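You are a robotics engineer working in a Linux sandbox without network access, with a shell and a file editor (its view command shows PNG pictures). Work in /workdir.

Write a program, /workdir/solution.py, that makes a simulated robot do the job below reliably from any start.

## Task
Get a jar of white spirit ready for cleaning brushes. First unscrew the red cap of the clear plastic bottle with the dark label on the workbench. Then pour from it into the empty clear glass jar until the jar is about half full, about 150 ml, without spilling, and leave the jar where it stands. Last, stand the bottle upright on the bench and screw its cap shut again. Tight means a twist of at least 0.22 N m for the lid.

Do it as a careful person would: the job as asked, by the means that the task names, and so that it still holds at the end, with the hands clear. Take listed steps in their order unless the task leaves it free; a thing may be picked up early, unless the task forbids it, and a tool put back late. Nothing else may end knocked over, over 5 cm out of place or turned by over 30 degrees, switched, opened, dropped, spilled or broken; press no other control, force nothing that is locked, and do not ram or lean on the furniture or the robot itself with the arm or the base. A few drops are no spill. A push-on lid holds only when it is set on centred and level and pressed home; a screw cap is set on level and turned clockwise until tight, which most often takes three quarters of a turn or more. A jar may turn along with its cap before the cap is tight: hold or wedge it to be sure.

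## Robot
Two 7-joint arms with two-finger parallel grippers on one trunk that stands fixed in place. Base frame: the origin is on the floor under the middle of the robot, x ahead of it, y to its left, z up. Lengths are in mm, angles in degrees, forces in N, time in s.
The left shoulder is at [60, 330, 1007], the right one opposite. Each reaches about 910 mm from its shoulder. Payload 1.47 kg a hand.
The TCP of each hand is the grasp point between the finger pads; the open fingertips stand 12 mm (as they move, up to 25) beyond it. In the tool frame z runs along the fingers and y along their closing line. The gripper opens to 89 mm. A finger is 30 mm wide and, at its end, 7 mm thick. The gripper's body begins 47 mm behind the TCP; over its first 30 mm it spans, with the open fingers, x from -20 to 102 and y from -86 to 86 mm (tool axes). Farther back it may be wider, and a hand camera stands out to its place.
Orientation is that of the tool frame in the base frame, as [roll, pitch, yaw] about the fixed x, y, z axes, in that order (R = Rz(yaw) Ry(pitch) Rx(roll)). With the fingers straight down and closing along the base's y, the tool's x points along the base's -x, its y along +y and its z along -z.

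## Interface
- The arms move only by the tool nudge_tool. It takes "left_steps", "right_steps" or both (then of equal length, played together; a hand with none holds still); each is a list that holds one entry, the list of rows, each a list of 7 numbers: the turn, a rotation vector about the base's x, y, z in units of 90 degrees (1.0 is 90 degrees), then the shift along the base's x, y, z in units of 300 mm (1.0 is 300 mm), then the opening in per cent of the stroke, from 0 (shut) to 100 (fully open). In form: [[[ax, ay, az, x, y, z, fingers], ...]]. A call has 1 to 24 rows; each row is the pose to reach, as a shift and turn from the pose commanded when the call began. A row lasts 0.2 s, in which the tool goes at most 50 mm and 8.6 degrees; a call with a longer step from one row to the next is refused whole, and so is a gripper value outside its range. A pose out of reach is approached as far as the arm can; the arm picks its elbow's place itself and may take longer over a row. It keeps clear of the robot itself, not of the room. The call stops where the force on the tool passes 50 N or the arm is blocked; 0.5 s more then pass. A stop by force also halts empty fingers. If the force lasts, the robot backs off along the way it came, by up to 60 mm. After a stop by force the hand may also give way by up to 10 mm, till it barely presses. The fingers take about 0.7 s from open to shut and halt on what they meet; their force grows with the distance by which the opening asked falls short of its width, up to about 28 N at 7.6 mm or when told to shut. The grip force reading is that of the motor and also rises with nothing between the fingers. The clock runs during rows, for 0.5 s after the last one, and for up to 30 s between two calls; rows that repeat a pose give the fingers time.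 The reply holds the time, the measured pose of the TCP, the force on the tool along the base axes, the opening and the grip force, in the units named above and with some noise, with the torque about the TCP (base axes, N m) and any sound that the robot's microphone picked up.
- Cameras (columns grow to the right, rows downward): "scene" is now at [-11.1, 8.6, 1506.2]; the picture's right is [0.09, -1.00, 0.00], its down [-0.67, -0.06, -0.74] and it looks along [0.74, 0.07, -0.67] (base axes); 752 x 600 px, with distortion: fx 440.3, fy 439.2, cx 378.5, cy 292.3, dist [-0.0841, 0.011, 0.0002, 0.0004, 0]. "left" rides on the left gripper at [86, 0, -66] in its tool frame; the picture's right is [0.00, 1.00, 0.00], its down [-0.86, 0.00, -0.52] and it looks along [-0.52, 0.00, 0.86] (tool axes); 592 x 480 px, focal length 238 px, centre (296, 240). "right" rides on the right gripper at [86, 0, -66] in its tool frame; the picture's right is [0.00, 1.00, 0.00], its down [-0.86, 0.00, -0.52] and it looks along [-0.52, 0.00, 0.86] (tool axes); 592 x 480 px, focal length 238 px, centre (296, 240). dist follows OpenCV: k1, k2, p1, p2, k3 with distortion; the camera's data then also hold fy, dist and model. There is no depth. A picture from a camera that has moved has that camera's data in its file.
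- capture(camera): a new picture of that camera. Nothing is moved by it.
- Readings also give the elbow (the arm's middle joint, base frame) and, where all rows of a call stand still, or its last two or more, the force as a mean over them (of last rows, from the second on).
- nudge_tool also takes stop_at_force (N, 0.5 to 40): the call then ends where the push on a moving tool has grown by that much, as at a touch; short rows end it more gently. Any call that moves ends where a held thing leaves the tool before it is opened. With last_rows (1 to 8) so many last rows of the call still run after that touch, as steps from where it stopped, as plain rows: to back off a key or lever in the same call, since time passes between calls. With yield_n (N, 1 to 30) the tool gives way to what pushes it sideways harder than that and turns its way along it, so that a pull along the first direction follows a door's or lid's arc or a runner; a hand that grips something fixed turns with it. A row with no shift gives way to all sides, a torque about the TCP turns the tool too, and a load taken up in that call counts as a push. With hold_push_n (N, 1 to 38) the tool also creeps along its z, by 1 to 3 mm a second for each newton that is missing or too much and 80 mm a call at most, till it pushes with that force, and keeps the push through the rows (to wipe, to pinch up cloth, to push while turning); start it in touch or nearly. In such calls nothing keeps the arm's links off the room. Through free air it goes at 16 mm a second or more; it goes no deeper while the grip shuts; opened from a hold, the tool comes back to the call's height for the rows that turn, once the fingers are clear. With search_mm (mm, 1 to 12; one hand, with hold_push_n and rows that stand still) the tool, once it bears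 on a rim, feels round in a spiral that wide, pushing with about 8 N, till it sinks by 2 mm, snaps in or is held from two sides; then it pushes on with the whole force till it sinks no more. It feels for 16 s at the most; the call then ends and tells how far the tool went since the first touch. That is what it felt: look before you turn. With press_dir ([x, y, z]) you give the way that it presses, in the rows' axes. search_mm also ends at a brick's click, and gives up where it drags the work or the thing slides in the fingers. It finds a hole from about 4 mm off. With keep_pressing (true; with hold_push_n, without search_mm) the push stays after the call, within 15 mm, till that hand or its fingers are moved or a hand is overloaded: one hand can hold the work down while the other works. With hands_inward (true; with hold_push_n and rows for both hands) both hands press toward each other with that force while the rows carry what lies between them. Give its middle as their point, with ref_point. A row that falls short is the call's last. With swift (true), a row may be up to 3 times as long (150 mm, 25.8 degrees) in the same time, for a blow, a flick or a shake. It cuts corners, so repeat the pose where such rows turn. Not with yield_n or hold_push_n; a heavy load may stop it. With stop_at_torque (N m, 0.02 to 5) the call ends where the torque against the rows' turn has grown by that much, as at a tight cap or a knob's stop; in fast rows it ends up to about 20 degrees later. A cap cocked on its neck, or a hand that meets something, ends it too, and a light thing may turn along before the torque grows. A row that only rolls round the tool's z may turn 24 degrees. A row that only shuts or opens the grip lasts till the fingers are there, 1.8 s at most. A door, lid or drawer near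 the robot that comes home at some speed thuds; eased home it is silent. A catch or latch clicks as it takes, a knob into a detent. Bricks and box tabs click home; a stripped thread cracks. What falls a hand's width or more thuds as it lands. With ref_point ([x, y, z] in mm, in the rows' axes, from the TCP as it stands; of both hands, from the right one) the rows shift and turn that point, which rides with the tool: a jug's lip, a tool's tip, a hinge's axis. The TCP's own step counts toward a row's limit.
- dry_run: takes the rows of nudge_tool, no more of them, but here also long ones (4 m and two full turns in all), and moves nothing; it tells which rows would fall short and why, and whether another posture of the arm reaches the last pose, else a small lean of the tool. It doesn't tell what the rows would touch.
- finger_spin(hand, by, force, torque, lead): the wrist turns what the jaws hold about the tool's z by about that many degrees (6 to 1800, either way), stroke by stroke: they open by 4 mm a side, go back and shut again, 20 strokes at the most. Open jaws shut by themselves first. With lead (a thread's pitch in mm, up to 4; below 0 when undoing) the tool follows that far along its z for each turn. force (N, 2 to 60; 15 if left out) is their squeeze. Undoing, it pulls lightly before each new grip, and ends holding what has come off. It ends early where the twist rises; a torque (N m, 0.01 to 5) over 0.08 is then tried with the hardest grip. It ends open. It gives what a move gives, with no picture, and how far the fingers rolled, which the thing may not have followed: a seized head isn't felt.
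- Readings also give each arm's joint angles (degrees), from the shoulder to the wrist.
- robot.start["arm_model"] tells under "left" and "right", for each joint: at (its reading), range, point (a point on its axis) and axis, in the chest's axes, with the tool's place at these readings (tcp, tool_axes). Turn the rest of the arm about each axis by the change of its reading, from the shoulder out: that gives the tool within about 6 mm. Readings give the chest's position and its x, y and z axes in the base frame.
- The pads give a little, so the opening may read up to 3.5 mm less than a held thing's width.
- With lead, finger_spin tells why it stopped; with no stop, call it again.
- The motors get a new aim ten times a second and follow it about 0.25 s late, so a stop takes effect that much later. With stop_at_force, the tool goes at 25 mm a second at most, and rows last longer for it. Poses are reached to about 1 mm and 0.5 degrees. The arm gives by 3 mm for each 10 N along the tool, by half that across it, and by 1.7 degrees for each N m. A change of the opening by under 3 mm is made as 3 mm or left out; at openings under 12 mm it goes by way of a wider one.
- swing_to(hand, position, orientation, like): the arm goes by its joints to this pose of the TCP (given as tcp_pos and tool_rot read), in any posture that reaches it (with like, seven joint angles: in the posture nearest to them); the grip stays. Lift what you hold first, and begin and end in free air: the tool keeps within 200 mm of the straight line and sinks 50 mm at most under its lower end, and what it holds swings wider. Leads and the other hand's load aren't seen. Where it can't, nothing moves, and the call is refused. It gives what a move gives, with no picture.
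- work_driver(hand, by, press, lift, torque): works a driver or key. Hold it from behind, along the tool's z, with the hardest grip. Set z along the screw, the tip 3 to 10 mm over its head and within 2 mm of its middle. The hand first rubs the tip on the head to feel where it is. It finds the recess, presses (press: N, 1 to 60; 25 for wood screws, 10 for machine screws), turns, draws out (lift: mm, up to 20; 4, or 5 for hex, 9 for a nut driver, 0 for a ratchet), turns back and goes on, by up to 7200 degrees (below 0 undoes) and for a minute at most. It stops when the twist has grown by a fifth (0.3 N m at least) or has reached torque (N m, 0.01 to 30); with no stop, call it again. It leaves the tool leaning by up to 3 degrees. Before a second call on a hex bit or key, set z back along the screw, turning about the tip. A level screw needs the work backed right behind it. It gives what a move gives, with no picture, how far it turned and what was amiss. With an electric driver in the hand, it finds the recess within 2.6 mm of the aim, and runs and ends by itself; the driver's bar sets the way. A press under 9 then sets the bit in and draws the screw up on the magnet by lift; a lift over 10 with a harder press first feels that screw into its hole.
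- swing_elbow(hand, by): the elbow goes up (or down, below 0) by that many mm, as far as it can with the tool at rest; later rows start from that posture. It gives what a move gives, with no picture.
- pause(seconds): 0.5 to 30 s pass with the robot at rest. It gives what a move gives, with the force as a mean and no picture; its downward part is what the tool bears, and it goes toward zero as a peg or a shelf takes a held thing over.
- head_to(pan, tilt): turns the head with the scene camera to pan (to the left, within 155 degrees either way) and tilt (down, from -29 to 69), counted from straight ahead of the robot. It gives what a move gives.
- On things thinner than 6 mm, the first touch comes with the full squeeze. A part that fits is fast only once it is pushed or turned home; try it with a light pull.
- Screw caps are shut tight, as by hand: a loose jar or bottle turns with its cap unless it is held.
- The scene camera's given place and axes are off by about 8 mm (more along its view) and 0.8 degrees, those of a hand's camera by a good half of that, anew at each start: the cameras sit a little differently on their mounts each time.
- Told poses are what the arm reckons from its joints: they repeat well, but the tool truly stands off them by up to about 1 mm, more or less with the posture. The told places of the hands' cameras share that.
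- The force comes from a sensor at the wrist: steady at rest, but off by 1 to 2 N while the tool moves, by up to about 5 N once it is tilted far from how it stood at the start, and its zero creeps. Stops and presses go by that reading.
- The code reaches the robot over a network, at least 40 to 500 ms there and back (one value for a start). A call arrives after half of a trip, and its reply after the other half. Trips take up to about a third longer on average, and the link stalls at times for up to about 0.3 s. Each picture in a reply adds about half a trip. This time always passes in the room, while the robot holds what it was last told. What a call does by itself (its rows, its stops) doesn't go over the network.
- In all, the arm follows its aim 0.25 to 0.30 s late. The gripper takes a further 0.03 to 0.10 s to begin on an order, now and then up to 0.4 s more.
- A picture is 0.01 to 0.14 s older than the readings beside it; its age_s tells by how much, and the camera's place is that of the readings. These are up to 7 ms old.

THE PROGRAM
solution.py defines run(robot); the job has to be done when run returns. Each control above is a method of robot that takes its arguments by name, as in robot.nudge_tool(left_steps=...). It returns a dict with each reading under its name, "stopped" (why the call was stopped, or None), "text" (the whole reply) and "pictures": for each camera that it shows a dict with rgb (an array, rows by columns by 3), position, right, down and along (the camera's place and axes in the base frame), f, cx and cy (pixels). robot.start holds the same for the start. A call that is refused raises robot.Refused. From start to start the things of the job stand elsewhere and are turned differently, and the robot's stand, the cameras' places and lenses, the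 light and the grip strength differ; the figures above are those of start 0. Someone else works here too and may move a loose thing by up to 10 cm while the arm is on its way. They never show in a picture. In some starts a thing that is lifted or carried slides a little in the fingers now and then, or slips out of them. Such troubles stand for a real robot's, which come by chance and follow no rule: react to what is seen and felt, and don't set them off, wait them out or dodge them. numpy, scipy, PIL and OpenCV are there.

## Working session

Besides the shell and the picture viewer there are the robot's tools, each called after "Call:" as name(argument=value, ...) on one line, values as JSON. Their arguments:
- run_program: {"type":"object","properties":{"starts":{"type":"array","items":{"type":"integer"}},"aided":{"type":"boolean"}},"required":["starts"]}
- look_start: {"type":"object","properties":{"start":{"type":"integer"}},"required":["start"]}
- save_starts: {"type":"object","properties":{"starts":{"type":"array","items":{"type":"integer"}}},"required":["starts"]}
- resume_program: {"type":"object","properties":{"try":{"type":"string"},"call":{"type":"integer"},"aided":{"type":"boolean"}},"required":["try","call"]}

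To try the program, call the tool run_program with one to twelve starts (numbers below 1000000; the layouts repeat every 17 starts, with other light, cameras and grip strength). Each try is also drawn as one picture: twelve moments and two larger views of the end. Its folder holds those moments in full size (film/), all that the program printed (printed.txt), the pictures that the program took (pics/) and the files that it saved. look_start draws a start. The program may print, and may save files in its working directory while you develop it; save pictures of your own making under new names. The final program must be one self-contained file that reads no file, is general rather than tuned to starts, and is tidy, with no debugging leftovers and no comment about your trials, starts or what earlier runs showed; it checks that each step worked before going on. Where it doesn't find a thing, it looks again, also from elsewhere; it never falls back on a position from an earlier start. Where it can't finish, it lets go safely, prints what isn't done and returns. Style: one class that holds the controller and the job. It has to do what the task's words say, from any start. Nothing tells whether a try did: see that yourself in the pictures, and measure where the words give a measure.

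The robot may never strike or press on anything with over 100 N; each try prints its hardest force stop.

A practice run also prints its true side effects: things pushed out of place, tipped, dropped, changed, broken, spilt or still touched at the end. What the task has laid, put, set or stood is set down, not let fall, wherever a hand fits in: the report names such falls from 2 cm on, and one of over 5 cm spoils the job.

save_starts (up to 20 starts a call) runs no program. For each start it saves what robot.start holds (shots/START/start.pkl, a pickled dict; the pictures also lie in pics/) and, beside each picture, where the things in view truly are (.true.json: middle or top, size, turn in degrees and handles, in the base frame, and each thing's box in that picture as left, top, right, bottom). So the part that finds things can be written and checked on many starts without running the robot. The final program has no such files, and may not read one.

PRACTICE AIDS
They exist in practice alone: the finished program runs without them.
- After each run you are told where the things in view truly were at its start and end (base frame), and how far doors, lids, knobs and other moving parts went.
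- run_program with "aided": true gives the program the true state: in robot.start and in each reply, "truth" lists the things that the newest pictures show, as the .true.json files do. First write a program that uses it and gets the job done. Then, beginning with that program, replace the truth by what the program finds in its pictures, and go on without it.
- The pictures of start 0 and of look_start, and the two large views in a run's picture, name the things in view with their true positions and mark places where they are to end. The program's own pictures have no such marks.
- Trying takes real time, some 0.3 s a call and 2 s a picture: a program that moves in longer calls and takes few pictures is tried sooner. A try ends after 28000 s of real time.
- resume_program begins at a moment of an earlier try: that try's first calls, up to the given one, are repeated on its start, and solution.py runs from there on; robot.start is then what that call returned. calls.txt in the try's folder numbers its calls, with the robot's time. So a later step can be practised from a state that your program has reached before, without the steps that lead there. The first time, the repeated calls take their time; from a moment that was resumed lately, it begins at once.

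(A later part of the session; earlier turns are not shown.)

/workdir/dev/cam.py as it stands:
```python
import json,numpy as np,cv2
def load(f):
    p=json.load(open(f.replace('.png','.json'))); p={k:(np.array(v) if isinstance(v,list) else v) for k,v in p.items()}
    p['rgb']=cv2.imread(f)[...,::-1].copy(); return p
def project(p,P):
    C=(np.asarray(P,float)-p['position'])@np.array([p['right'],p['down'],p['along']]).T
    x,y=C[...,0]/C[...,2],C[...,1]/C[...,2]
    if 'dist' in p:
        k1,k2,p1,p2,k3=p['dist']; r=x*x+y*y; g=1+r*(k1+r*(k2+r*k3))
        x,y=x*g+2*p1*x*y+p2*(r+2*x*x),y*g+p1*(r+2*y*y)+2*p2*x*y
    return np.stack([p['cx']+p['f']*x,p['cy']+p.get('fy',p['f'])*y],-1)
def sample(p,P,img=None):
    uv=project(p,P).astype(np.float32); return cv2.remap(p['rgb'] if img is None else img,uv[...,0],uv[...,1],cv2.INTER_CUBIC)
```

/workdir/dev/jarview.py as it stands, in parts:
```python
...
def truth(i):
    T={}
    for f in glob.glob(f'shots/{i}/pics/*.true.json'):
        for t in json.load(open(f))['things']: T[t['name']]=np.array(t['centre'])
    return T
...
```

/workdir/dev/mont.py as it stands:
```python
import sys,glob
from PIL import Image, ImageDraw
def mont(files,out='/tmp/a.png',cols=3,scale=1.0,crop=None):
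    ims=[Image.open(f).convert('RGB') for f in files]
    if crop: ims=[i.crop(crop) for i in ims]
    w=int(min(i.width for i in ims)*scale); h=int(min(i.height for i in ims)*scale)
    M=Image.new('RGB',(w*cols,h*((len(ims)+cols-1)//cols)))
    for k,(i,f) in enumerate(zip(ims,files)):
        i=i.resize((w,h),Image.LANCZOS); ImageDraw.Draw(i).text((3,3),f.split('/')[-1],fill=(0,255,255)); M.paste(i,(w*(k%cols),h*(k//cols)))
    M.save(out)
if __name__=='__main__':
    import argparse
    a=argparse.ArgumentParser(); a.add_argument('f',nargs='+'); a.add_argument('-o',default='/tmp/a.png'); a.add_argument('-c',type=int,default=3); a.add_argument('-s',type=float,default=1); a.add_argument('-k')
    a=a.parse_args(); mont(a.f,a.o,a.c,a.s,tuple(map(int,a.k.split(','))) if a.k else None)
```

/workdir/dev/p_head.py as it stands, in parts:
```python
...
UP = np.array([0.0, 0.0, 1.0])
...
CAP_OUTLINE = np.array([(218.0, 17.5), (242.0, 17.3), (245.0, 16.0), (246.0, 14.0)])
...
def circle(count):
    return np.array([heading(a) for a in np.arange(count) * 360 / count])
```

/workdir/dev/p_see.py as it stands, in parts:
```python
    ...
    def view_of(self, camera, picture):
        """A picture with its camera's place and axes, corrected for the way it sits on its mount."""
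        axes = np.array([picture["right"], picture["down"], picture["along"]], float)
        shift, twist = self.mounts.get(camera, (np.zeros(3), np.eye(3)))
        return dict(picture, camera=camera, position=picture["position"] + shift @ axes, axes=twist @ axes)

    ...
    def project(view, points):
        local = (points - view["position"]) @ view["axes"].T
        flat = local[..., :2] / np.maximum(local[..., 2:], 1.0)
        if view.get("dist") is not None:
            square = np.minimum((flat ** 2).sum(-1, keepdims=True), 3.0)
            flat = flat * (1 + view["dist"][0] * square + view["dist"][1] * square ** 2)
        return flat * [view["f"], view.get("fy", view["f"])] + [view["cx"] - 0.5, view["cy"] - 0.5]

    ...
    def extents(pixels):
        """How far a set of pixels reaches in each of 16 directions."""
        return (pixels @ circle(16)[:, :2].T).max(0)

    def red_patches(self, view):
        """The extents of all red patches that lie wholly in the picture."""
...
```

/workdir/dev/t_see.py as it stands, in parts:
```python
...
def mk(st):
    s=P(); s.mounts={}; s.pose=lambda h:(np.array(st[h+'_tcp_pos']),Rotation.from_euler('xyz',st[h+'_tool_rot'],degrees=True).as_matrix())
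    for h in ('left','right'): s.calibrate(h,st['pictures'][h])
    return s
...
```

```bash
cd /workdir && cat runs/004_start12/printed.txt | cut -c1-260 | head -130; echo; cat runs/005_start12/printed.txt | cut -c1-420
```

```text
73.2 pause right p=[587.8, -165.4, 1025.3] F=[-0.1, -0.2, -0.2] mF=[0.09, -0.1, -0.2] T=[0.02, -0.01, 0.0] w=33.9 ff=27.9 q=[141, -54, -84, 85, -55, 98, -161]  
74.8 nudge_tool right p=[588.1, -165.1, 1065.8] F=[0.2, -0.5, -0.3] mF=None T=[0.06, 0.03, -0.01] w=33.9 ff=28.0 q=[144, -52, -84, 78, -53, 102, -163]  
77.7 nudge_tool right p=[479.5, -199.9, 1200.4] F=[-0.2, -0.4, -1.0] mF=None T=[0.05, -0.03, -0.01] w=33.9 ff=28.0 q=[132, -45, -62, 76, -45, 119, -174]  
80.6 pause left p=[587.3, -164.5, 905.0] F=[-0.1, 0.1, 0.2] mF=[-0.17, 0.12, 0.3] T=[-0.06, 0.06, 0.04] w=74.9 ff=28.1 q=[90, 92, -73, 104, 17, -57, 71]  
81.8 nudge_tool left p=[587.1, -164.3, 919.4] F=[-0.3, -0.2, -3.0] mF=None T=[-0.01, 0.11, 0.07] w=74.9 ff=28.2 q=[91, 90, -74, 106, 15, -57, 71]  
83.7 pause left p=[587.2, -164.6, 919.9] F=[-0.4, 0.0, -3.2] mF=[-0.3, -0.2, -3.08] T=[-0.03, 0.09, 0.05] w=74.9 ff=28.1 q=[91, 90, -74, 106, 15, -57, 71]  
85.5 pause left p=[587.2, -164.6, 919.9] F=[-0.3, -0.1, -3.2] mF=[-0.3, -0.21, -3.08] T=[-0.03, 0.1, 0.06] w=74.9 ff=28.0 q=[91, 90, -74, 106, 15, -57, 71]  
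87.3 pause left p=[587.2, -164.6, 919.9] F=[-0.3, -0.2, -3.1] mF=[-0.3, -0.2, -3.04] T=[-0.02, 0.11, 0.06] w=74.9 ff=28.0 q=[91, 90, -74, 106, 15, -57, 71]  
89.1 nudge_tool left p=[587.6, -164.6, 1044.9] F=[-0.1, -0.4, -3.1] mF=None T=[-0.01, 0.11, 0.05] w=74.9 ff=27.8 q=[93, 74, -82, 109, -4, -55, 75]  
94.0 nudge_tool left p=[628.4, 408.1, 1044.6] F=[-0.2, -0.3, -2.9] mF=None T=[-0.03, 0.13, 0.03] w=74.5 ff=26.0 q=[54, 70, -88, 140, -8, -79, 74]  
96.8 pause left p=[628.1, 408.3, 1045.0] F=[-0.1, -0.4, -2.9] mF=[-0.11, -0.22, -3.04] T=[-0.03, 0.13, 0.04] w=74.5 ff=27.0 q=[54, 70, -88, 140, -8, -79, 74]  
99.9 nudge_tool right p=[554.5, 160.4, 1010.9] F=[0.4, 0.0, 0.0] mF=None T=[0.02, 0.06, 0.05] w=33.5 ff=28.1 q=[162, -61, -92, 99, -90, 46, -139]  
[  1.05 -11.95 118.  ] [ 0.09 -1.    0.  ]
104.8 nudge_tool left p=[630.2, 381.0, 894.4] F=[0.0, -0.3, -3.2] mF=None T=[-0.21, 0.08, 0.02] w=73.3 ff=27.9 q=[60, 103, -74, 137, 21, -75, 29]  
106.6 pause left p=[630.0, 381.5, 894.5] F=[0.0, -0.2, -3.3] mF=[-0.05, -0.13, -3.16] T=[-0.2, 0.06, 0.02] w=73.3 ff=27.6 q=[60, 103, -74, 138, 21, -75, 29]  
108.4 pause left p=[629.9, 381.6, 894.3] F=[-0.1, -0.1, -3.1] mF=[-0.06, -0.13, -3.17] T=[-0.21, 0.09, 0.01] w=73.3 ff=27.7 q=[60, 103, -74, 138, 21, -75, 29]  
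111.0 nudge_tool left p=[629.8, 385.5, 894.4] F=[-0.1, -0.1, -3.2] mF=None T=[-0.22, 0.07, 0.01] w=73.3 ff=28.0 q=[58, 102, -73, 137, 21, -76, 15]  
112.8 pause left p=[629.8, 385.6, 894.4] F=[0.0, -0.2, -3.2] mF=[-0.15, -0.21, -3.11] T=[-0.21, 0.08, 0.03] w=73.3 ff=28.2 q=[58, 102, -73, 137, 21, -76, 15]  
116.0 nudge_tool left p=[630.0, 385.6, 893.9] F=[-0.1, -0.5, -2.9] mF=[-0.16, -0.35, -3.24] T=[-0.21, 0.12, 0.07] w=73.3 ff=28.0 q=[58, 102, -73, 137, 20, -76, 15]  
tilt 73.0
117.3 pause left p=[630.0, 385.6, 893.9] F=[-0.2, -0.4, -3.3] mF=[-0.13, -0.33, -3.14] T=[-0.2, 0.07, 0.05] w=73.3 ff=28.1 q=[58, 102, -73, 137, 20, -76, 15]  
119.5 nudge_tool left p=[630.1, 385.8, 893.4] F=[-0.1, -0.3, -3.1] mF=[-0.2, -0.22, -3.16] T=[-0.2, 0.1, 0.04] w=73.3 ff=27.7 q=[59, 102, -73, 137, 21, -76, 14]  
tilt 74.0
120.8 pause left p=[630.1, 385.8, 893.5] F=[-0.2, -0.1, -3.3] mF=[-0.17, -0.21, -3.16] T=[-0.19, 0.07, 0.01] w=73.3 ff=27.9 q=[59, 102, -73, 137, 21, -76, 14]  
123.0 nudge_tool left p=[630.1, 385.7, 893.6] F=[-0.3, -0.2, -3.0] mF=[-0.2, -0.21, -3.17] T=[-0.19, 0.1, 0.02] w=73.3 ff=28.1 q=[59, 103, -74, 137, 21, -76, 13]  
tilt 75.0
124.3 pause left p=[630.1, 385.7, 893.6] F=[-0.2, -0.2, -3.1] mF=[-0.23, -0.25, -3.13] T=[-0.19, 0.09, 0.02] w=73.3 ff=27.5 q=[59, 103, -74, 137, 21, -76, 13]  
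126.5 nudge_tool left p=[630.1, 385.8, 895.1] F=[-0.2, -0.1, -3.2] mF=[-0.1, -0.25, -3.08] T=[-0.19, 0.07, -0.01] w=73.3 ff=28.1 q=[59, 103, -74, 137, 21, -75, 13]  
tilt 76.0
127.8 pause left p=[630.1, 385.8, 895.1] F=[0.0, -0.5, -3.0] mF=[-0.1, -0.24, -3.06] T=[-0.19, 0.11, 0.06] w=73.3 ff=27.6 q=[59, 103, -74, 137, 21, -75, 13]  
130.0 nudge_tool left p=[630.4, 386.3, 896.2] F=[-0.2, -0.5, -3.0] mF=[-0.12, -0.3, -3.2] T=[-0.19, 0.11, 0.06] w=73.3 ff=27.5 q=[59, 103, -74, 137, 21, -75, 12]  
tilt 77.0
131.3 pause left p=[630.4, 386.3, 896.2] F=[-0.1, -0.2, -3.2] mF=[-0.14, -0.34, -3.21] T=[-0.18, 0.08, 0.02] w=73.3 ff=28.0 q=[59, 103, -74, 137, 21, -75, 12]  
133.4 nudge_tool left p=[630.0, 386.0, 898.1] F=[-0.3, -0.1, -3.1] mF=[-0.19, -0.04, -3.17] T=[-0.18, 0.1, 0.0] w=73.3 ff=28.0 q=[58, 102, -74, 137, 20, -76, 10]  
tilt 78.0
134.8 pause left p=[630.0, 385.9, 898.1] F=[-0.3, 0.1, -3.1] mF=[-0.27, -0.06, -3.17] T=[-0.18, 0.1, -0.02] w=73.3 ff=27.9 q=[58, 102, -74, 137, 20, -76, 10]  
136.9 nudge_tool left p=[630.0, 386.4, 899.5] F=[-0.1, -0.2, -3.1] mF=[-0.1, -0.25, -3.19] T=[-0.18, 0.11, 0.01] w=73.3 ff=28.1 q=[59, 102, -74, 138, 20, -76, 10]  
tilt 79.0
138.3 pause left p=[630.1, 386.4, 899.4] F=[0.0, -0.3, -3.1] mF=[-0.1, -0.28, -3.18] T=[-0.18, 0.09, 0.03] w=73.3 ff=27.7 q=[59, 102, -74, 138, 20, -76, 10]  
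140.4 nudge_tool left p=[630.1, 386.5, 900.9] F=[-0.2, -0.2, -3.0] mF=[-0.18, -0.14, -3.09] T=[-0.18, 0.11, 0.01] w=73.3 ff=27.6 q=[59, 102, -75, 138, 19, -76, 9]  
tilt 80.0
141.8 pause left p=[630.1, 386.6, 900.8] F=[0.0, -0.3, -2.9] mF=[-0.14, -0.16, -3.06] T=[-0.18, 0.13, 0.04] w=73.3 ff=27.7 q=[59, 102, -75, 138, 19, -76, 9]  
143.9 nudge_tool left p=[630.3, 386.6, 902.4] F=[-0.1, -0.1, -3.2] mF=[-0.08, -0.14, -3.16] T=[-0.17, 0.09, 0.01] w=73.3 ff=28.0 q=[59, 103, -75, 138, 20, -76, 9]  
tilt 81.0
145.3 pause left p=[630.3, 386.6, 902.4] F=[-0.3, -0.2, -3.3] mF=[-0.15, -0.17, -3.23] T=[-0.17, 0.07, 0.02] w=73.3 ff=27.3 q=[59, 103, -75, 138, 20, -76, 9]  
147.4 nudge_tool left p=[630.1, 386.9, 903.6] F=[-0.3, -0.3, -3.1] mF=[-0.28, -0.23, -3.17] T=[-0.17, 0.1, 0.03] w=73.3 ff=27.7 q=[59, 103, -76, 138, 19, -76, 8]  
tilt 82.0
148.8 pause left p=[630.1, 386.9, 903.7] F=[-0.4, -0.1, -3.3] mF=[-0.35, -0.2, -3.08] T=[-0.17, 0.06, 0.0] w=73.3 ff=27.5 q=[59, 103, -76, 138, 19, -76, 8]  
150.9 nudge_tool left p=[629.9, 387.2, 905.0] F=[-0.2, -0.4, -3.1] mF=[-0.24, -0.25, -3.08] T=[-0.16, 0.09, 0.04] w=73.3 ff=27.3 q=[59, 103, -76, 138, 19, -76, 8]  
tilt 83.0
152.3 pause left p=[629.9, 387.2, 905.1] F=[-0.3, -0.3, -3.1] mF=[-0.26, -0.23, -3.0] T=[-0.16, 0.08, 0.02] w=73.3 ff=27.8 q=[59, 103, -76, 138, 19, -76, 8]  
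154.4 nudge_tool left p=[630.1, 387.1, 906.2] F=[-0.3, -0.3, -3.3] mF=[-0.23, -0.16, -3.08] T=[-0.16, 0.07, 0.02] w=73.3 ff=27.8 q=[58, 102, -76, 138, 19, -76, 5]  
tilt 84.0
155.8 pause left p=[630.1, 387.1, 906.2] F=[-0.3, -0.1, -3.0] mF=[-0.19, -0.15, -3.1] T=[-0.16, 0.11, 0.0] w=73.3 ff=27.9 q=[58, 102, -76, 138, 19, -76, 5]  
157.9 nudge_tool left p=[630.3, 387.2, 908.0] F=[-0.3, -0.1, -3.3] mF=[-0.16, -0.18, -3.16] T=[-0.15, 0.07, 0.0] w=73.3 ff=28.2 q=[59, 102, -76, 138, 18, -76, 5]  
tilt 85.0
159.3 pause left p=[630.3, 387.3, 908.0] F=[-0.3, 0.0, -3.2] mF=[-0.16, -0.17, -3.22] T=[-0.15, 0.08, 0.0] w=73.3 ff=28.1 q=[59, 102, -76, 138, 18, -76, 5]  
161.4 nudge_tool left p=[630.0, 387.2, 909.3] F=[-0.4, -0.3, -3.0] mF=[-0.3, -0.14, -2.96] T=[-0.15, 0.1, 0.02] w=73.3 ff=27.7 q=[59, 102, -76, 138, 18, -76, 4]  
tilt 86.0
162.8 pause left p=[630.0, 387.2, 909.3] F=[-0.3, -0.2, -3.0] mF=[-0.33, -0.22, -3.03] T=[-0.14, 0.1, 0.02] w=73.3 ff=27.7 q=[59, 102, -76, 138, 18, -76, 4]  
164.9 nudge_tool left p=[630.1, 387.3, 910.8] F=[-0.3, -0.4, -2.9] mF=[-0.18, -0.26, -3.02] T=[-0.14, 0.1, 0.04] w=73.3 ff=28.2 q=[59, 103, -77, 138, 18, -76, 4]  
tilt 87.0
166.2 pause left p=[630.1, 387.2, 910.9] F=[-0.2, -0.2, -2.9] mF=[-0.17, -0.28, -2.91] T=[-0.14, 0.09, 0.02] w=73.3 ff=27.6 q=[59, 103, -77, 138, 18, -76, 4]  
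168.4 nudge_tool left p=[630.1, 386.5, 912.2] F=[-0.2, -0.2, -2.8] mF=[-0.26, -0.2, -2.76] T=[-0.12, 0.08, 0.01] w=73.3 ff=27.5 q=[59, 103, -77, 138, 18, -76, 3]  
tilt 88.0
169.8 pause left p=[630.1, 386.4, 912.3] F=[-0.3, -0.3, -2.7] mF=[-0.22, -0.2, -2.74] T=[-0.12, 0.09, 0.03] w=73.3 ff=27.8 q=[59, 103, -77, 138, 18, -76, 3]  
171.9 nudge_tool left p=[630.0, 386.5, 913.5] F=[-0.2, -0.3, -2.5] mF=[-0.15, -0.28, -2.55] T=[-0.12, 0.1, 0.03] w=73.3 ff=27.9 q=[59, 102, -77, 138, 18, -76, 2]  
tilt 89.0
173.2 pause left p=[630.0, 386.5, 913.5] F=[-0.1, -0.4, -2.4] mF=[-0.11, -0.26, -2.42] T=[-0.12, 0.11, 0.05] w=73.3 ff=27.2 q=[59, 102, -77, 138, 18, -76, 2]  
175.4 nudge_tool left p=[630.1, 386.8, 915.4] F=[-0.3, -0.1, -2.5] mF=[-0.12, -0.24, -2.41] T=[-0.1, 0.07, 0.01] w=73.3 ff=27.8 q=[59, 102, -78, 139, 17, -76, 1]  
tilt 90.0
176.7 pause left p=[630.1, 386.7, 915.3] F=[0.1, -0.1, -2.2] mF=[-0.17, -0.22, -2.27] T=[-0.1, 0.1, 0.01] w=73.3 ff=27.4 q=[59, 102, -78, 139, 17, -76, 1]  
178.9 nudge_tool left p=[630.0, 386.3, 916.8] F=[-0.4, 0.2, -2.0] mF=[-0.27, -0.2, -2.04] T=[-0.09, 0.13, -0.04] w=73.3 ff=27.1 q=[59, 102, -78, 139, 17, -76, 1]  
tilt 91.0
180.2 pause left p=[630.1, 386.4, 917.3] F=[-0.3, -0.5, -2.0] mF=[-0.23, -0.24, -2.01] T=[-0.08, 0.1, 0.06] w=73.3 ff=28.0 q=[59, 102, -78, 139, 16, -76, 1]  
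182.4 nudge_tool left p=[629.8, 385.4, 894.2] F=[-0.4, -0.2, -2.0] mF=None T=[-0.14, 0.08, 0.01] w=73.3 ff=28.1 q=[56, 96, -71, 137, 20, -78, 9]  
184.2 pause left p=[629.9, 385.5, 894.1] F=[-0.3, -0.3, -2.0] mF=[-0.24, -0.16, -1.94] T=[-0.15, 0.07, 0.04] w=73.3 ff=28.2 q=[56, 96, -71, 137, 20, -78, 9]  
186.1 pause left p=[629.9, 385.5, 894.1] F=[-0.3, -0.2, -1.9] mF=[-0.26, -0.19, -1.92] T=[-0.15, 0.09, 0.02] w=73.3 ff=27.5 q=[56, 96, -71, 137, 20, -78, 9]  
[{'name': 'white spirit bottle', 'centre': [628.0, 391.0, 893.0], 'size': [76.0, 76.0, 243.0], 'yaw': -131.0, 'tilt': 72, 'foot_top_z': [810.0, 975.0]}, {'name': 'brush jar', 'centre': [641.0, 259.0, 834.0], 'size': [74.0, 74.0, 108.0], 'yaw': -128.0, 'tilt': 
189.1 nudge_tool left p=[629.8, 382.2, 895.1] F=[-0.4, -0.1, -1.8] mF=None T=[-0.15, 0.11, 0.01] w=73.3 ff=27.9 q=[55, 90, -68, 136, 19, -79, 15]  
190.9 pause left p=[630.2, 381.8, 894.8] F=[-0.2, -0.3, -2.2] mF=[-0.3, -0.23, -1.95] T=[-0.15, 0.05, 0.04] w=73.3 ff=27.5 q=[55, 91, -68, 136, 19, -79, 15]  
192.7 pause left p=[630.2, 381.9, 894.8] F=[-0.2, -0.2, -2.0] mF=[-0.31, -0.21, -1.97] T=[-0.15, 0.09, 0.01] w=73.3 ff=27.7 q=[55, 91, -68, 136, 19, -79, 15]  
196.6 nudge_tool left p=[627.7, 408.4, 1044.2] F=[0.1, -0.4, -1.4] mF=None T=[-0.03, 0.18, 0.05] w=72.9 ff=25.9 q=[51, 51, -77, 141, -9, -77, 52]  
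198.4 pause left p=[627.9, 408.4, 1044.0] F=[-0.5, -0.1, -1.8] mF=[-0.2, -0.17, -1.9] T=[-0.02, 0.13, -0.01] w=72.9 ff=26.0 q=[51, 51, -77, 141, -9, -77, 51]  
200.2 pause left p=[627.9, 408.4, 1044.0] F=[0.0, 0.0, -1.9] mF=[-0.22, -0.19, -1.87] T=[-0.03, 0.12, -0.02] w=72.9 ff=26.4 q=[51, 51, -77, 141, -9, -77, 51]  

[3.0/1.3] 73.2 pause right p=[587.8, -165.4, 1025.3] F=[0.1, 0.0, -0.2] mF=[0.08, -0.1, -0.2] T=[0.0, 0.01, 0.0] w=33.9 ff=27.9 q=[141, -54, -84, 85, -55, 98, -161]  
[4.1/1.6] 74.8 nudge_tool right p=[588.1, -165.1, 1065.8] F=[0.2, -0.5, -0.3] mF=None T=[0.06, 0.03, -0.01] w=33.9 ff=28.0 q=[144, -52, -84, 78, -53, 102, -163]  
[2.0/0.0] [3.6/1.8] 76.6 nudge_tool left p=[587.3, -164.3, 919.6] F=[-0.4, -0.2, -3.0] mF=None T=[-0.01, 0.11, 0.06] w=74.9 ff=28.6 q=[91, 90, -74, 106, 15, -57, 71]  
[5.6/2.9] 79.5 pause left p=[587.4, -164.4, 919.8] F=[-0.5, -0.2, -3.3] mF=[-0.24, -0.19, -3.12] T=[-0.04, 0.07, 0.09] w=74.9 ff=27.3 q=[91, 90, -74, 106, 15, -57, 71]  
[4.1/1.2] 80.7 nudge_tool left p=[587.4, -164.5, 905.0] F=[-0.5, -0.2, -2.5] mF=None T=[0.0, 0.13, 0.09] w=74.9 ff=28.0 q=[90, 92, -73, 104, 17, -57, 70]  
[5.5/2.8] 83.5 pause left p=[587.3, -164.6, 905.0] F=[-0.4, -0.1, -3.0] mF=[-0.25, -0.17, -2.89] T=[-0.01, 0.11, 0.07] w=74.9 ff=27.7 q=[90, 92, -73, 104, 17, -57, 70]  
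[3.5/1.5] 85.0 nudge_tool right p=[590.1, -164.6, 1040.4] F=[0.2, -0.2, -0.2] mF=None T=[0.04, 0.03, 0.0] w=33.9 ff=28.0 q=[142, -53, -84, 82, -54, 99, -162]  
[2.7/0.0] {'name': 'lid', 'centre': [591.0, -163.0, 1039.0], 'size': [35.0, 35.0, 22.0], 'yaw': -144.0, 'tilt': 0, 'foot_top_z': [1028.0, 1050.0]}
[4.4/2.0] 87.0 nudge_tool right p=[590.1, -165.0, 1035.4] F=[0.3, -0.1, 0.2] mF=None T=[0.02, 0.03, 0.0] w=33.9 ff=28.3 q=[142, -54, -85, 82, -54, 99, -162] stopped in row 4 (right hand): the force on the tool changed by as much as was asked; the commanded pose now lies on the row's line, as far along as the tool got {'stopped in row 4 (right hand)': "the force on the tool changed by as much as was asked; the command
[1.8/0.0] {'name': 'lid', 'centre': [591.0, -164.0, 1034.0], 'size': [35.0, 35.0, 22.0], 'yaw': -144.0, 'tilt': 0, 'foot_top_z': [1023.0, 1045.0]}
[95.7/40.3] 127.3 finger_spin right p=[589.2, -164.5, 1031.7] F=[0.1, -0.2, -0.2] mF=[0.28, -0.11, -0.11] T=[0.02, 0.01, 0.01] w=50.3 ff=0.0 q=[140, -44, -93, 86, -44, 90, -3] the twist at the wrist rose to the torque asked for {'fingers rolled': 569.0, 'strokes': 5}
[2.4/0.0] [2.2/0.0] [{'name': 'white spirit bottle', 'centre': [589.0, -164.0, 902.0], 'size': [76.0, 76.0, 243.0], 'yaw': -155.0, 'tilt': 0, 'foot_top_z': [780.0, 1023.0]}, {'name': 'brush jar', 'centre': [641.0, 259.0, 834.0], 'size': [74.0, 74.0, 108.0], 'yaw': -128.0, 'tilt': 0, 'foot_top_z': [780.0, 888.0]}, {'name': 'lid', 'centre': [589.0, -164.0, 1016.0], 'size': [35.0, 35.0, 22.0], 'yaw': -9.0, 'tilt': 0, 'f
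[4.1/3.1] 130.4 nudge_tool right p=[589.3, -164.5, 1031.6] F=[0.4, -0.1, 0.0] mF=[0.28, -0.12, -0.12] T=[0.0, 0.05, 0.01] w=88.9 ff=0.0 q=[140, -44, -93, 86, -44, 90, -3]  
[2.5/1.3] 131.7 nudge_tool right p=[589.0, -164.7, 1112.1] F=[0.8, -0.4, -0.3] mF=None T=[0.03, 0.1, -0.01] w=88.9 ff=0.0 q=[148, -41, -94, 70, -42, 102, -6]  
[2.3/1.8] 133.5 nudge_tool left p=[587.6, -164.3, 904.9] F=[-0.3, -0.1, 0.3] mF=[-0.35, -0.12, 0.12] T=[-0.02, 0.1, 0.06] w=88.5 ff=0.0 q=[90, 92, -73, 104, 17, -57, 70]  
[1.8/1.5] 135.0 nudge_tool left p=[510.7, -100.3, 905.4] F=[-0.4, -0.2, 0.1] mF=None T=[-0.05, 0.08, 0.08] w=88.5 ff=0.1 q=[102, 88, -70, 128, 18, -69, 72]  
[2.2/0.0] [{'name': 'white spirit bottle', 'centre': [589.0, -164.0, 901.0], 'size': [76.0, 76.0, 243.0], 'yaw': -155.0, 'tilt': 0, 'foot_top_z': [780.0, 1023.0]}, {'name': 'brush jar', 'centre': [641.0, 259.0, 834.0], 'size': [74.0, 74.0, 108.0], 'yaw': -128.0, 'tilt': 0, 'foot_top_z': [780.0, 888.0]}, {'name': 'lid', 'centre': [589.0, -164.0, 1016.0], 'size': [35.0, 35.0, 22.0], 'yaw': -9.0, 'tilt': 0, 'foot_top_z'
```

View /workdir/start0/pics/000_scene.png

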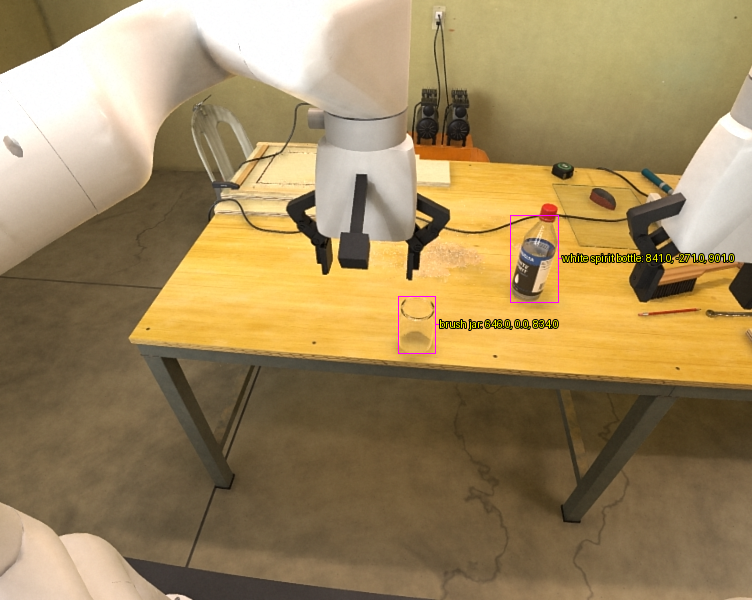

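```bash
cd /workdir && ls -l --time-style=full-iso runs/004_start12/pics/*.png | awk '{print $7,$9}' | cut -c1-8,19- ; ls -l --time-style=full-iso runs/004_start12 runs/004_start12/film; cat runs/004_start12/pics/131_right.json; python3 - <<'E'
import pickle
st=pickle.load(open('shots/0/start.pkl','rb'))
print(st.keys()); print(st['arm_model']['left']); print(st['arm_model']['right'])
E
```

```text
00:00:00 runs/004_start12/pics/034_right.png
00:00:00 runs/004_start12/pics/035_left.png
00:00:00 runs/004_start12/pics/050_right.png
00:00:00 runs/004_start12/pics/051_scene.png
00:00:00 runs/004_start12/pics/056_right.png
00:00:00 runs/004_start12/pics/060_right.png
00:00:00 runs/004_start12/pics/061_scene.png
00:00:00 runs/004_start12/pics/062_left.png
00:00:00 runs/004_start12/pics/065_right.png
00:00:00 runs/004_start12/pics/069_right.png
00:00:00 runs/004_start12/pics/072_right.png
00:00:00 runs/004_start12/pics/076_right.png
00:00:00 runs/004_start12/pics/079_right.png
00:00:00 runs/004_start12/pics/083_right.png
00:00:00 runs/004_start12/pics/086_right.png
00:00:00 runs/004_start12/pics/089_right.png
00:00:00 runs/004_start12/pics/093_right.png
00:00:00 runs/004_start12/pics/096_right.png
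00:00:00 runs/004_start12/pics/100_right.png
00:00:00 runs/004_start12/pics/103_right.png
00:00:00 runs/004_start12/pics/107_right.png
00:00:00 runs/004_start12/pics/110_right.png
00:00:00 runs/004_start12/pics/113_right.png
00:00:00 runs/004_start12/pics/117_right.png
00:00:00 runs/004_start12/pics/120_right.png
00:00:00 runs/004_start12/pics/123_right.png
00:00:00 runs/004_start12/pics/127_right.png
00:00:00 runs/004_start12/pics/131_right.png
00:00:00 runs/004_start12/pics/132_scene.png
00:00:00 runs/004_start12/pics/133_left.png
00:00:00 runs/004_start12/pics/141_right.png
00:00:00 runs/004_start12/pics/142_scene.png
00:00:00 runs/004_start12/pics/143_left.png
runs/004_start12:
total 1228
-rw-r--r-- 1 agent agent    2339 1970-01-01 00:00:00.000000000 +0000 calls.txt
drwxr-xr-x 2 agent agent    4096 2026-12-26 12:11:03.632754313 +0000 film
-rw-r--r-- 1 agent agent 1224704 1970-01-01 00:00:00.000000000 +0000 film.png
drwxr-xr-x 2 agent agent    4096 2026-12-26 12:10:15.179022416 +0000 pics
-rw-r--r-- 1 agent agent   10841 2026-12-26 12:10:07.544751947 +0000 printed.txt
-rw-r--r-- 1 agent agent    4862 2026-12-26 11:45:44.114590460 +0000 solution.py

runs/004_start12/film:
total 2676
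-rw-r--r-- 1 agent agent 237299 1970-01-01 00:00:00.000000000 +0000 00_0s.png
-rw-r--r-- 1 agent agent 224850 1970-01-01 00:00:00.000000000 +0000 01_15s.png
-rw-r--r-- 1 agent agent 225163 1970-01-01 00:00:00.000000000 +0000 02_72s.png
-rw-r--r-- 1 agent agent 227897 1970-01-01 00:00:00.000000000 +0000 03_84s.png
-rw-r--r-- 1 agent agent 227621 1970-01-01 00:00:00.000000000 +0000 04_97s.png
-rw-r--r-- 1 agent agent 224802 1970-01-01 00:00:00.000000000 +0000 05_107s.png
-rw-r--r-- 1 agent agent 225043 1970-01-01 00:00:00.000000000 +0000 06_121s.png
-rw-r--r-- 1 agent agent 225059 1970-01-01 00:00:00.000000000 +0000 07_135s.png
-rw-r--r-- 1 agent agent 225068 1970-01-01 00:00:00.000000000 +0000 08_151s.png
-rw-r--r-- 1 agent agent 225313 1970-01-01 00:00:00.000000000 +0000 09_168s.png
-rw-r--r-- 1 agent agent 222572 1970-01-01 00:00:00.000000000 +0000 10_198s.png
-rw-r--r-- 1 agent agent 234286 1970-01-01 00:00:00.000000000 +0000 11_202s.png
{"position": [486.0, 78.6, 995.2], "right": [-0.7705, 0.6374, 0.0011], "down": [0.1546, 0.1851, 0.9705], "along": [0.6184, 0.7479, -0.2412], "f": 237.9, "cx": 296.0, "cy": 240.0, "age_s": 0.053}dict_keys(['stopped', 'text', 'time', 'left_tcp_pos', 'left_tool_rot', 'left_contact_force', 'left_ft_torque', 'left_grip_width', 'left_finger_force', 'left_joint angles', 'left_elbow', 'right_tcp_pos', 'right_tool_rot', 'right_contact_force', 'right_ft_torque', 'right_grip_width', 'right_finger_force', 'right_joint angles', 'right_elbow', 'chest position', 'chest axes', 'head pan, tilt', 'pictures', 'arm_model'])
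{'at': [36.35, -6.08, 2.34, 85.27, 0.25, 100.79, -141.26], 'range': [[-175.0, 175.0], [-116.0, 118.0], [-175.0, 175.0], [-3.0, 181.0], [-175.0, 175.0], [-95.0, 178.0], [-175.0, 175.0]], 'point': [[60.0, 330.0, 0.0], [60.0, 330.0, 0.0], [35.0, 348.4, 291.4], [75.8, 315.7, 296.9], [326.7, 114.1, 437.2], [326.7, 114.1, 437.2], [386.0, 66.5, 340.2]], 'axis': [[0.0, 0.0, -1.0], [0.5927, 0.8054, 0.0], [0.0853, -0.0627, -0.9944], [0.625, 0.7807, 0.0043], [-0.7663, 0.6145, -0.1874], [0.6256, 0.7801, 0.0], [-0.0002, 0.0001, 1.0]], 'slides': [False, False, False, False, False, False, False], 'tcp': [386.0, 66.5, 190.4], 'tool_axes': [[-1.0, -0.0002, -0.0002], [-0.0002, 1.0, -0.0001], [0.0002, -0.0001, -1.0]]}
{'at': [67.59, -34.01, -23.7, 93.2, -14.7, 117.67, -139.41], 'range': [[-175.0, 175.0], [-116.0, 118.0], [-175.0, 175.0], [-3.0, 181.0], [-175.0, 175.0], [-95.0, 178.0], [-175.0, 175.0]], 'point': [[60.0, -330.0, 0.0], [60.0, -330.0, 0.0], [-2.5, -481.5, 242.9], [32.2, -452.7, 269.8], [248.7, -292.9, 495.4], [248.7, -292.9, 495.4], [306.4, -243.4, 398.5]], 'axis': [[0.0, 0.0, 1.0], [-0.9245, 0.3812, 0.0], [-0.2132, -0.5172, 0.8289], [-0.7195, 0.6571, 0.2248], [0.6718, 0.5765, 0.4651], [-0.6513, 0.7588, 0.0002], [0.0004, 0.0006, -1.0]], 'slides': [False, False, False, False, False, False, False], 'tcp': [306.5, -243.3, 248.7], 'tool_axes': [[-1.0, -0.0008, -0.0004], [-0.0008, 1.0, 0.0006], [0.0004, 0.0006, -1.0]]}
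```

```bash
cd /workdir && python3 dev/mont.py runs/004_start12/pics/056_right.png runs/004_start12/pics/119_right.png runs/004_start12/pics/131_right.png runs/004_start12/pics/132_scene.png -c 2 -s 1 && echo ok
```

```text
Traceback (most recent call last):
  File "/workdir/dev/mont.py", line 14, in <module>
    a=a.parse_args(); mont(a.f,a.o,a.c,a.s,tuple(map(int,a.k.split(','))) if a.k else None)
                      ~~~~^^^^^^^^^^^^^^^^^^^^^^^^^^^^^^^^^^^^^^^^^^^^^^^^^^^^^^^^^^^^^^^^^
  File "/workdir/dev/mont.py", line 4, in mont
    ims=[Image.open(f).convert('RGB') for f in files]
         ~~~~~~~~~~^^^
FileNotFoundError: [Errno 2] No such file or directory: 'runs/004_start12/pics/119_right.png'
```

```bash
cd /workdir && python3 dev/mont.py runs/004_start12/pics/056_right.png runs/004_start12/pics/120_right.png runs/004_start12/pics/131_right.png runs/004_start12/pics/132_scene.png -c 2 -s 1 && echo ok; cat dev/mont.py
```

```text
ok
import sys,glob
from PIL import Image, ImageDraw
def mont(files,out='/tmp/a.png',cols=3,scale=1.0,crop=None):
    ims=[Image.open(f).convert('RGB') for f in files]
    if crop: ims=[i.crop(crop) for i in ims]
    w=int(min(i.width for i in ims)*scale); h=int(min(i.height for i in ims)*scale)
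    M=Image.new('RGB',(w*cols,h*((len(ims)+cols-1)//cols)))
    for k,(i,f) in enumerate(zip(ims,files)):
        i=i.resize((w,h),Image.LANCZOS); ImageDraw.Draw(i).text((3,3),f.split('/')[-1],fill=(0,255,255)); M.paste(i,(w*(k%cols),h*(k//cols)))
    M.save(out)
if __name__=='__main__':
    import argparse
    a=argparse.ArgumentParser(); a.add_argument('f',nargs='+'); a.add_argument('-o',default='/tmp/a.png'); a.add_argument('-c',type=int,default=3); a.add_argument('-s',type=float,default=1); a.add_argument('-k')
    a=a.parse_args(); mont(a.f,a.o,a.c,a.s,tuple(map(int,a.k.split(','))) if a.k else None)
```

View /tmp/a.png

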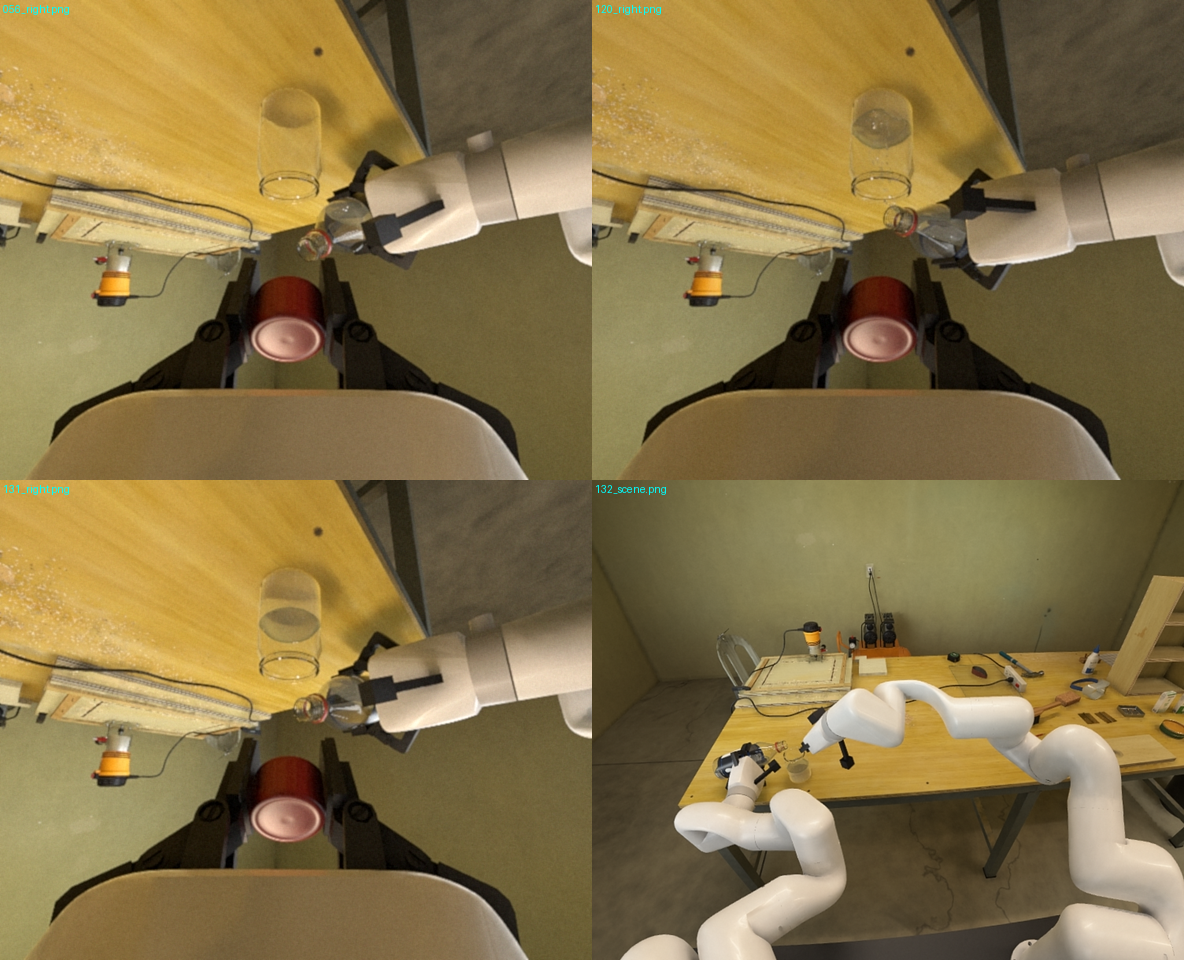

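```bash
cd /workdir && ls runs/003_start12/pics/*.png runs/005_start12/pics/*.png | xargs -n1 basename | tr '\n' ' '; python3 dev/mont.py runs/003_start12/pics/009_left.png runs/003_start12/pics/015_left.png runs/004_start12/pics/035_left.png runs/004_start12/pics/062_left.png runs/004_start12/pics/133_left.png runs/004_start12/pics/143_left.png runs/003_start12/pics/018_right.png runs/004_start12/pics/034_right.png runs/005_start12/pics/043_right.png -c 3 -s 0.9 && echo ok; python3 - <<'E'
import pickle,glob,numpy as np
C=[];
for f in sorted(glob.glob('shots/*/start.pkl')):
    st=pickle.load(open(f,'rb')); C.append(list(st['chest position'])+list(st['left_tcp_pos'])+list(st['right_tcp_pos'])+list(st['head pan, tilt'])+list(st['left_joint angles'])+list(st['right_joint angles']))
C=np.array(C); np.set_printoptions(precision=0,suppress=True,linewidth=200); print(C.min(0));print(C.max(0))
E
```

```text
000_left.png 000_right.png 000_scene.png 004_left.png 005_scene.png 007_left.png 009_left.png 012_left.png 015_left.png 016_scene.png 018_right.png 020_right.png 023_right.png 027_right.png 028_scene.png 031_right.png 032_scene.png 035_right.png 043_right.png 045_right.png 048_right.png 049_left.png 055_left.png ok
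[  -0.   -0. 1007.  301.    3. 1134.  261. -677. 1134.  -18.   29.   26.  -39.  -41.   54.  -23.   92. -149.  -51.  -51.  -45.   81.  -37.   90. -143.]
[   0.    0. 1007.  462.  249. 1263.  405.  -64. 1263.   25.   53.   82.   15.   18.  112.    7.  116. -129.   97.   -8.   10.  113.    2.  120.  149.]
```

View /tmp/a.png

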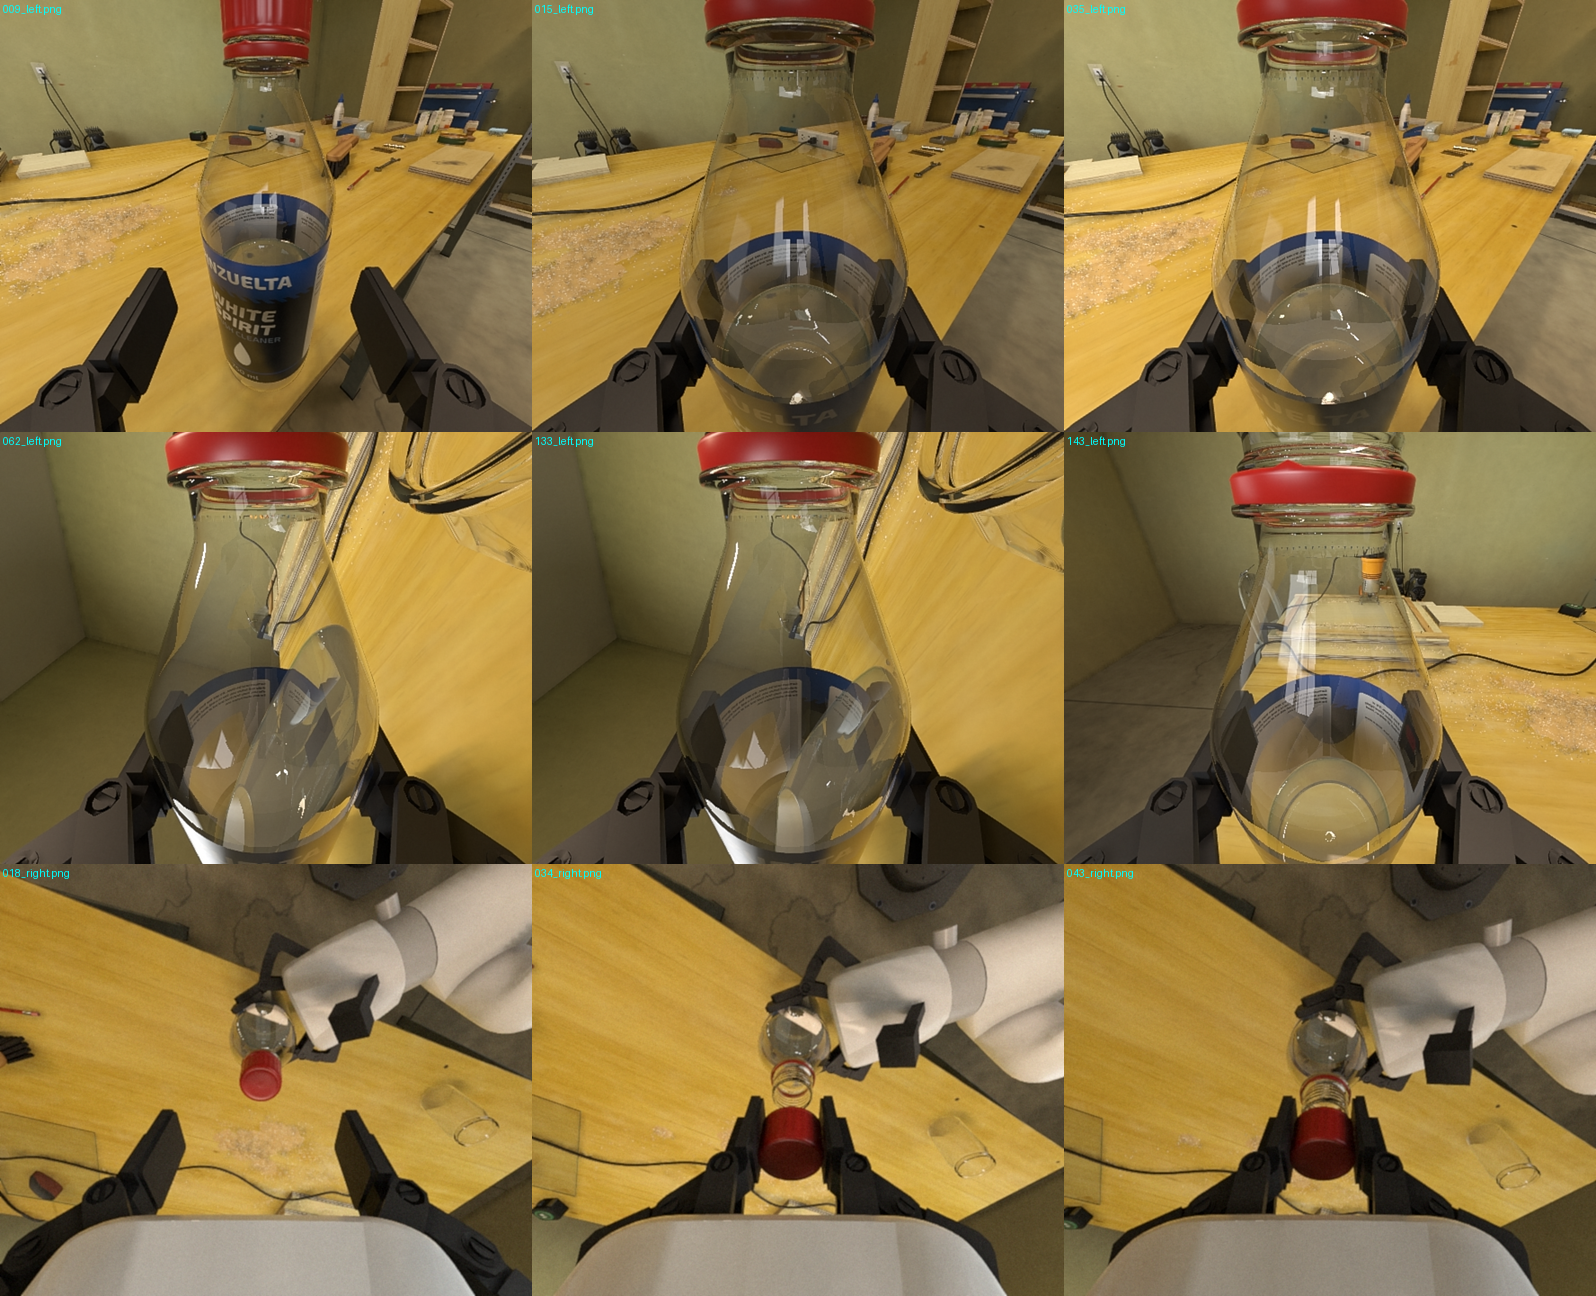

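```bash
cd /workdir && cat > dev/t_bloat.py <<'E'
import sys; sys.path.insert(0,'dev')
from t_see import *
rim=circle(32); shape=np.vstack([h*UP+r*rim for h,r in CAP_OUTLINE])
rows=[]
for i in sorted(int(f.split('/')[1]) for f in glob.glob('shots/*')):
    st=pickle.load(open(f'shots/{i}/start.pkl','rb')); T=truth(i); s=mk(st); B=T['white spirit bottle']*[1,1,0]+780*UP
    for c,p in st['pictures'].items():
        v=s.view_of(c,p); e=s.extents(s.project(v,B+shape))
        for q in s.red_patches(v):
            d=q-e
            if np.abs(d).max()<14:
                A=np.c_[np.ones(16),circle(16)[:,:2]]; x=np.linalg.lstsq(A,d,rcond=None)[0]
                rows.append([c=='scene',np.linalg.norm(B+232*UP-v['position']),*x,(d-A@x).std(),*(d-A@x)[:8]])
R=np.array(rows); np.set_printoptions(precision=2)
for m in (R[:,0]==1,(R[:,0]==0)&(R[:,1]<450),(R[:,0]==0)&(R[:,1]>=450)): print(m.sum(),R[m].mean(0),'\n  ',R[m].std(0))
E
python3 dev/t_bloat.py; cat dev/jarview.py | head -8; cat shots/12/pics/000_scene.true.json
```

```text
57 [  1.   888.15  -0.77   0.    -1.01   0.39  -0.18  -0.26  -0.28   0.18   0.25   0.43   0.06  -0.21] 
   [ 0.   59.58  0.46  3.93  3.72  0.31  0.38  0.47  0.69  0.4   0.34  0.41  0.39  0.28]
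6 [  0.   419.13  -1.15  -1.04  -0.49   0.32  -0.23   0.11  -0.02  -0.05  -0.1    0.08   0.18   0.3 ] 
   [ 0.   24.85  0.28  1.13  0.88  0.1   0.3   0.07  0.13  0.17  0.17  0.17  0.28  0.11]
83 [  0.   556.2   -1.03   0.04  -0.25   0.44  -0.44  -0.21  -0.17   0.23   0.03   0.31   0.11   0.16] 
   [ 0.   61.43  0.69  1.89  1.88  0.25  0.49  0.59  0.49  0.37  0.5   0.37  0.34  0.28]
import sys; sys.path.insert(0,'dev')
from cam import *
import pickle,glob
def truth(i):
    T={}
    for f in glob.glob(f'shots/{i}/pics/*.true.json'):
        for t in json.load(open(f))['things']: T[t['name']]=np.array(t['centre'])
    return T
{"time_s": 0.0, "things": [{"name": "white spirit bottle", "centre": [587.0, -164.0, 901.0], "size": [76.0, 76.0, 243.0], "yaw": -155.0, "tilt": 0, "foot_top_z": [780.0, 1023.0], "box": [407, 311, 442, 385]}, {"name": "brush jar", "centre": [641.0, 259.0, 834.0], "size": [74.0, 74.0, 108.0], "yaw": -128.0, "tilt": 0, "foot_top_z": [780.0, 888.0], "box": [243, 332, 279, 379]}, {"name": "lid", "centre": [587.0, -164.0, 1015.0], "size": [35.0, 35.0, 22.0], "yaw": -155.0, "tilt": 0, "foot_top_z": [1004.0, 1026.0], "box": [420, 299, 436, 315]}]}
```

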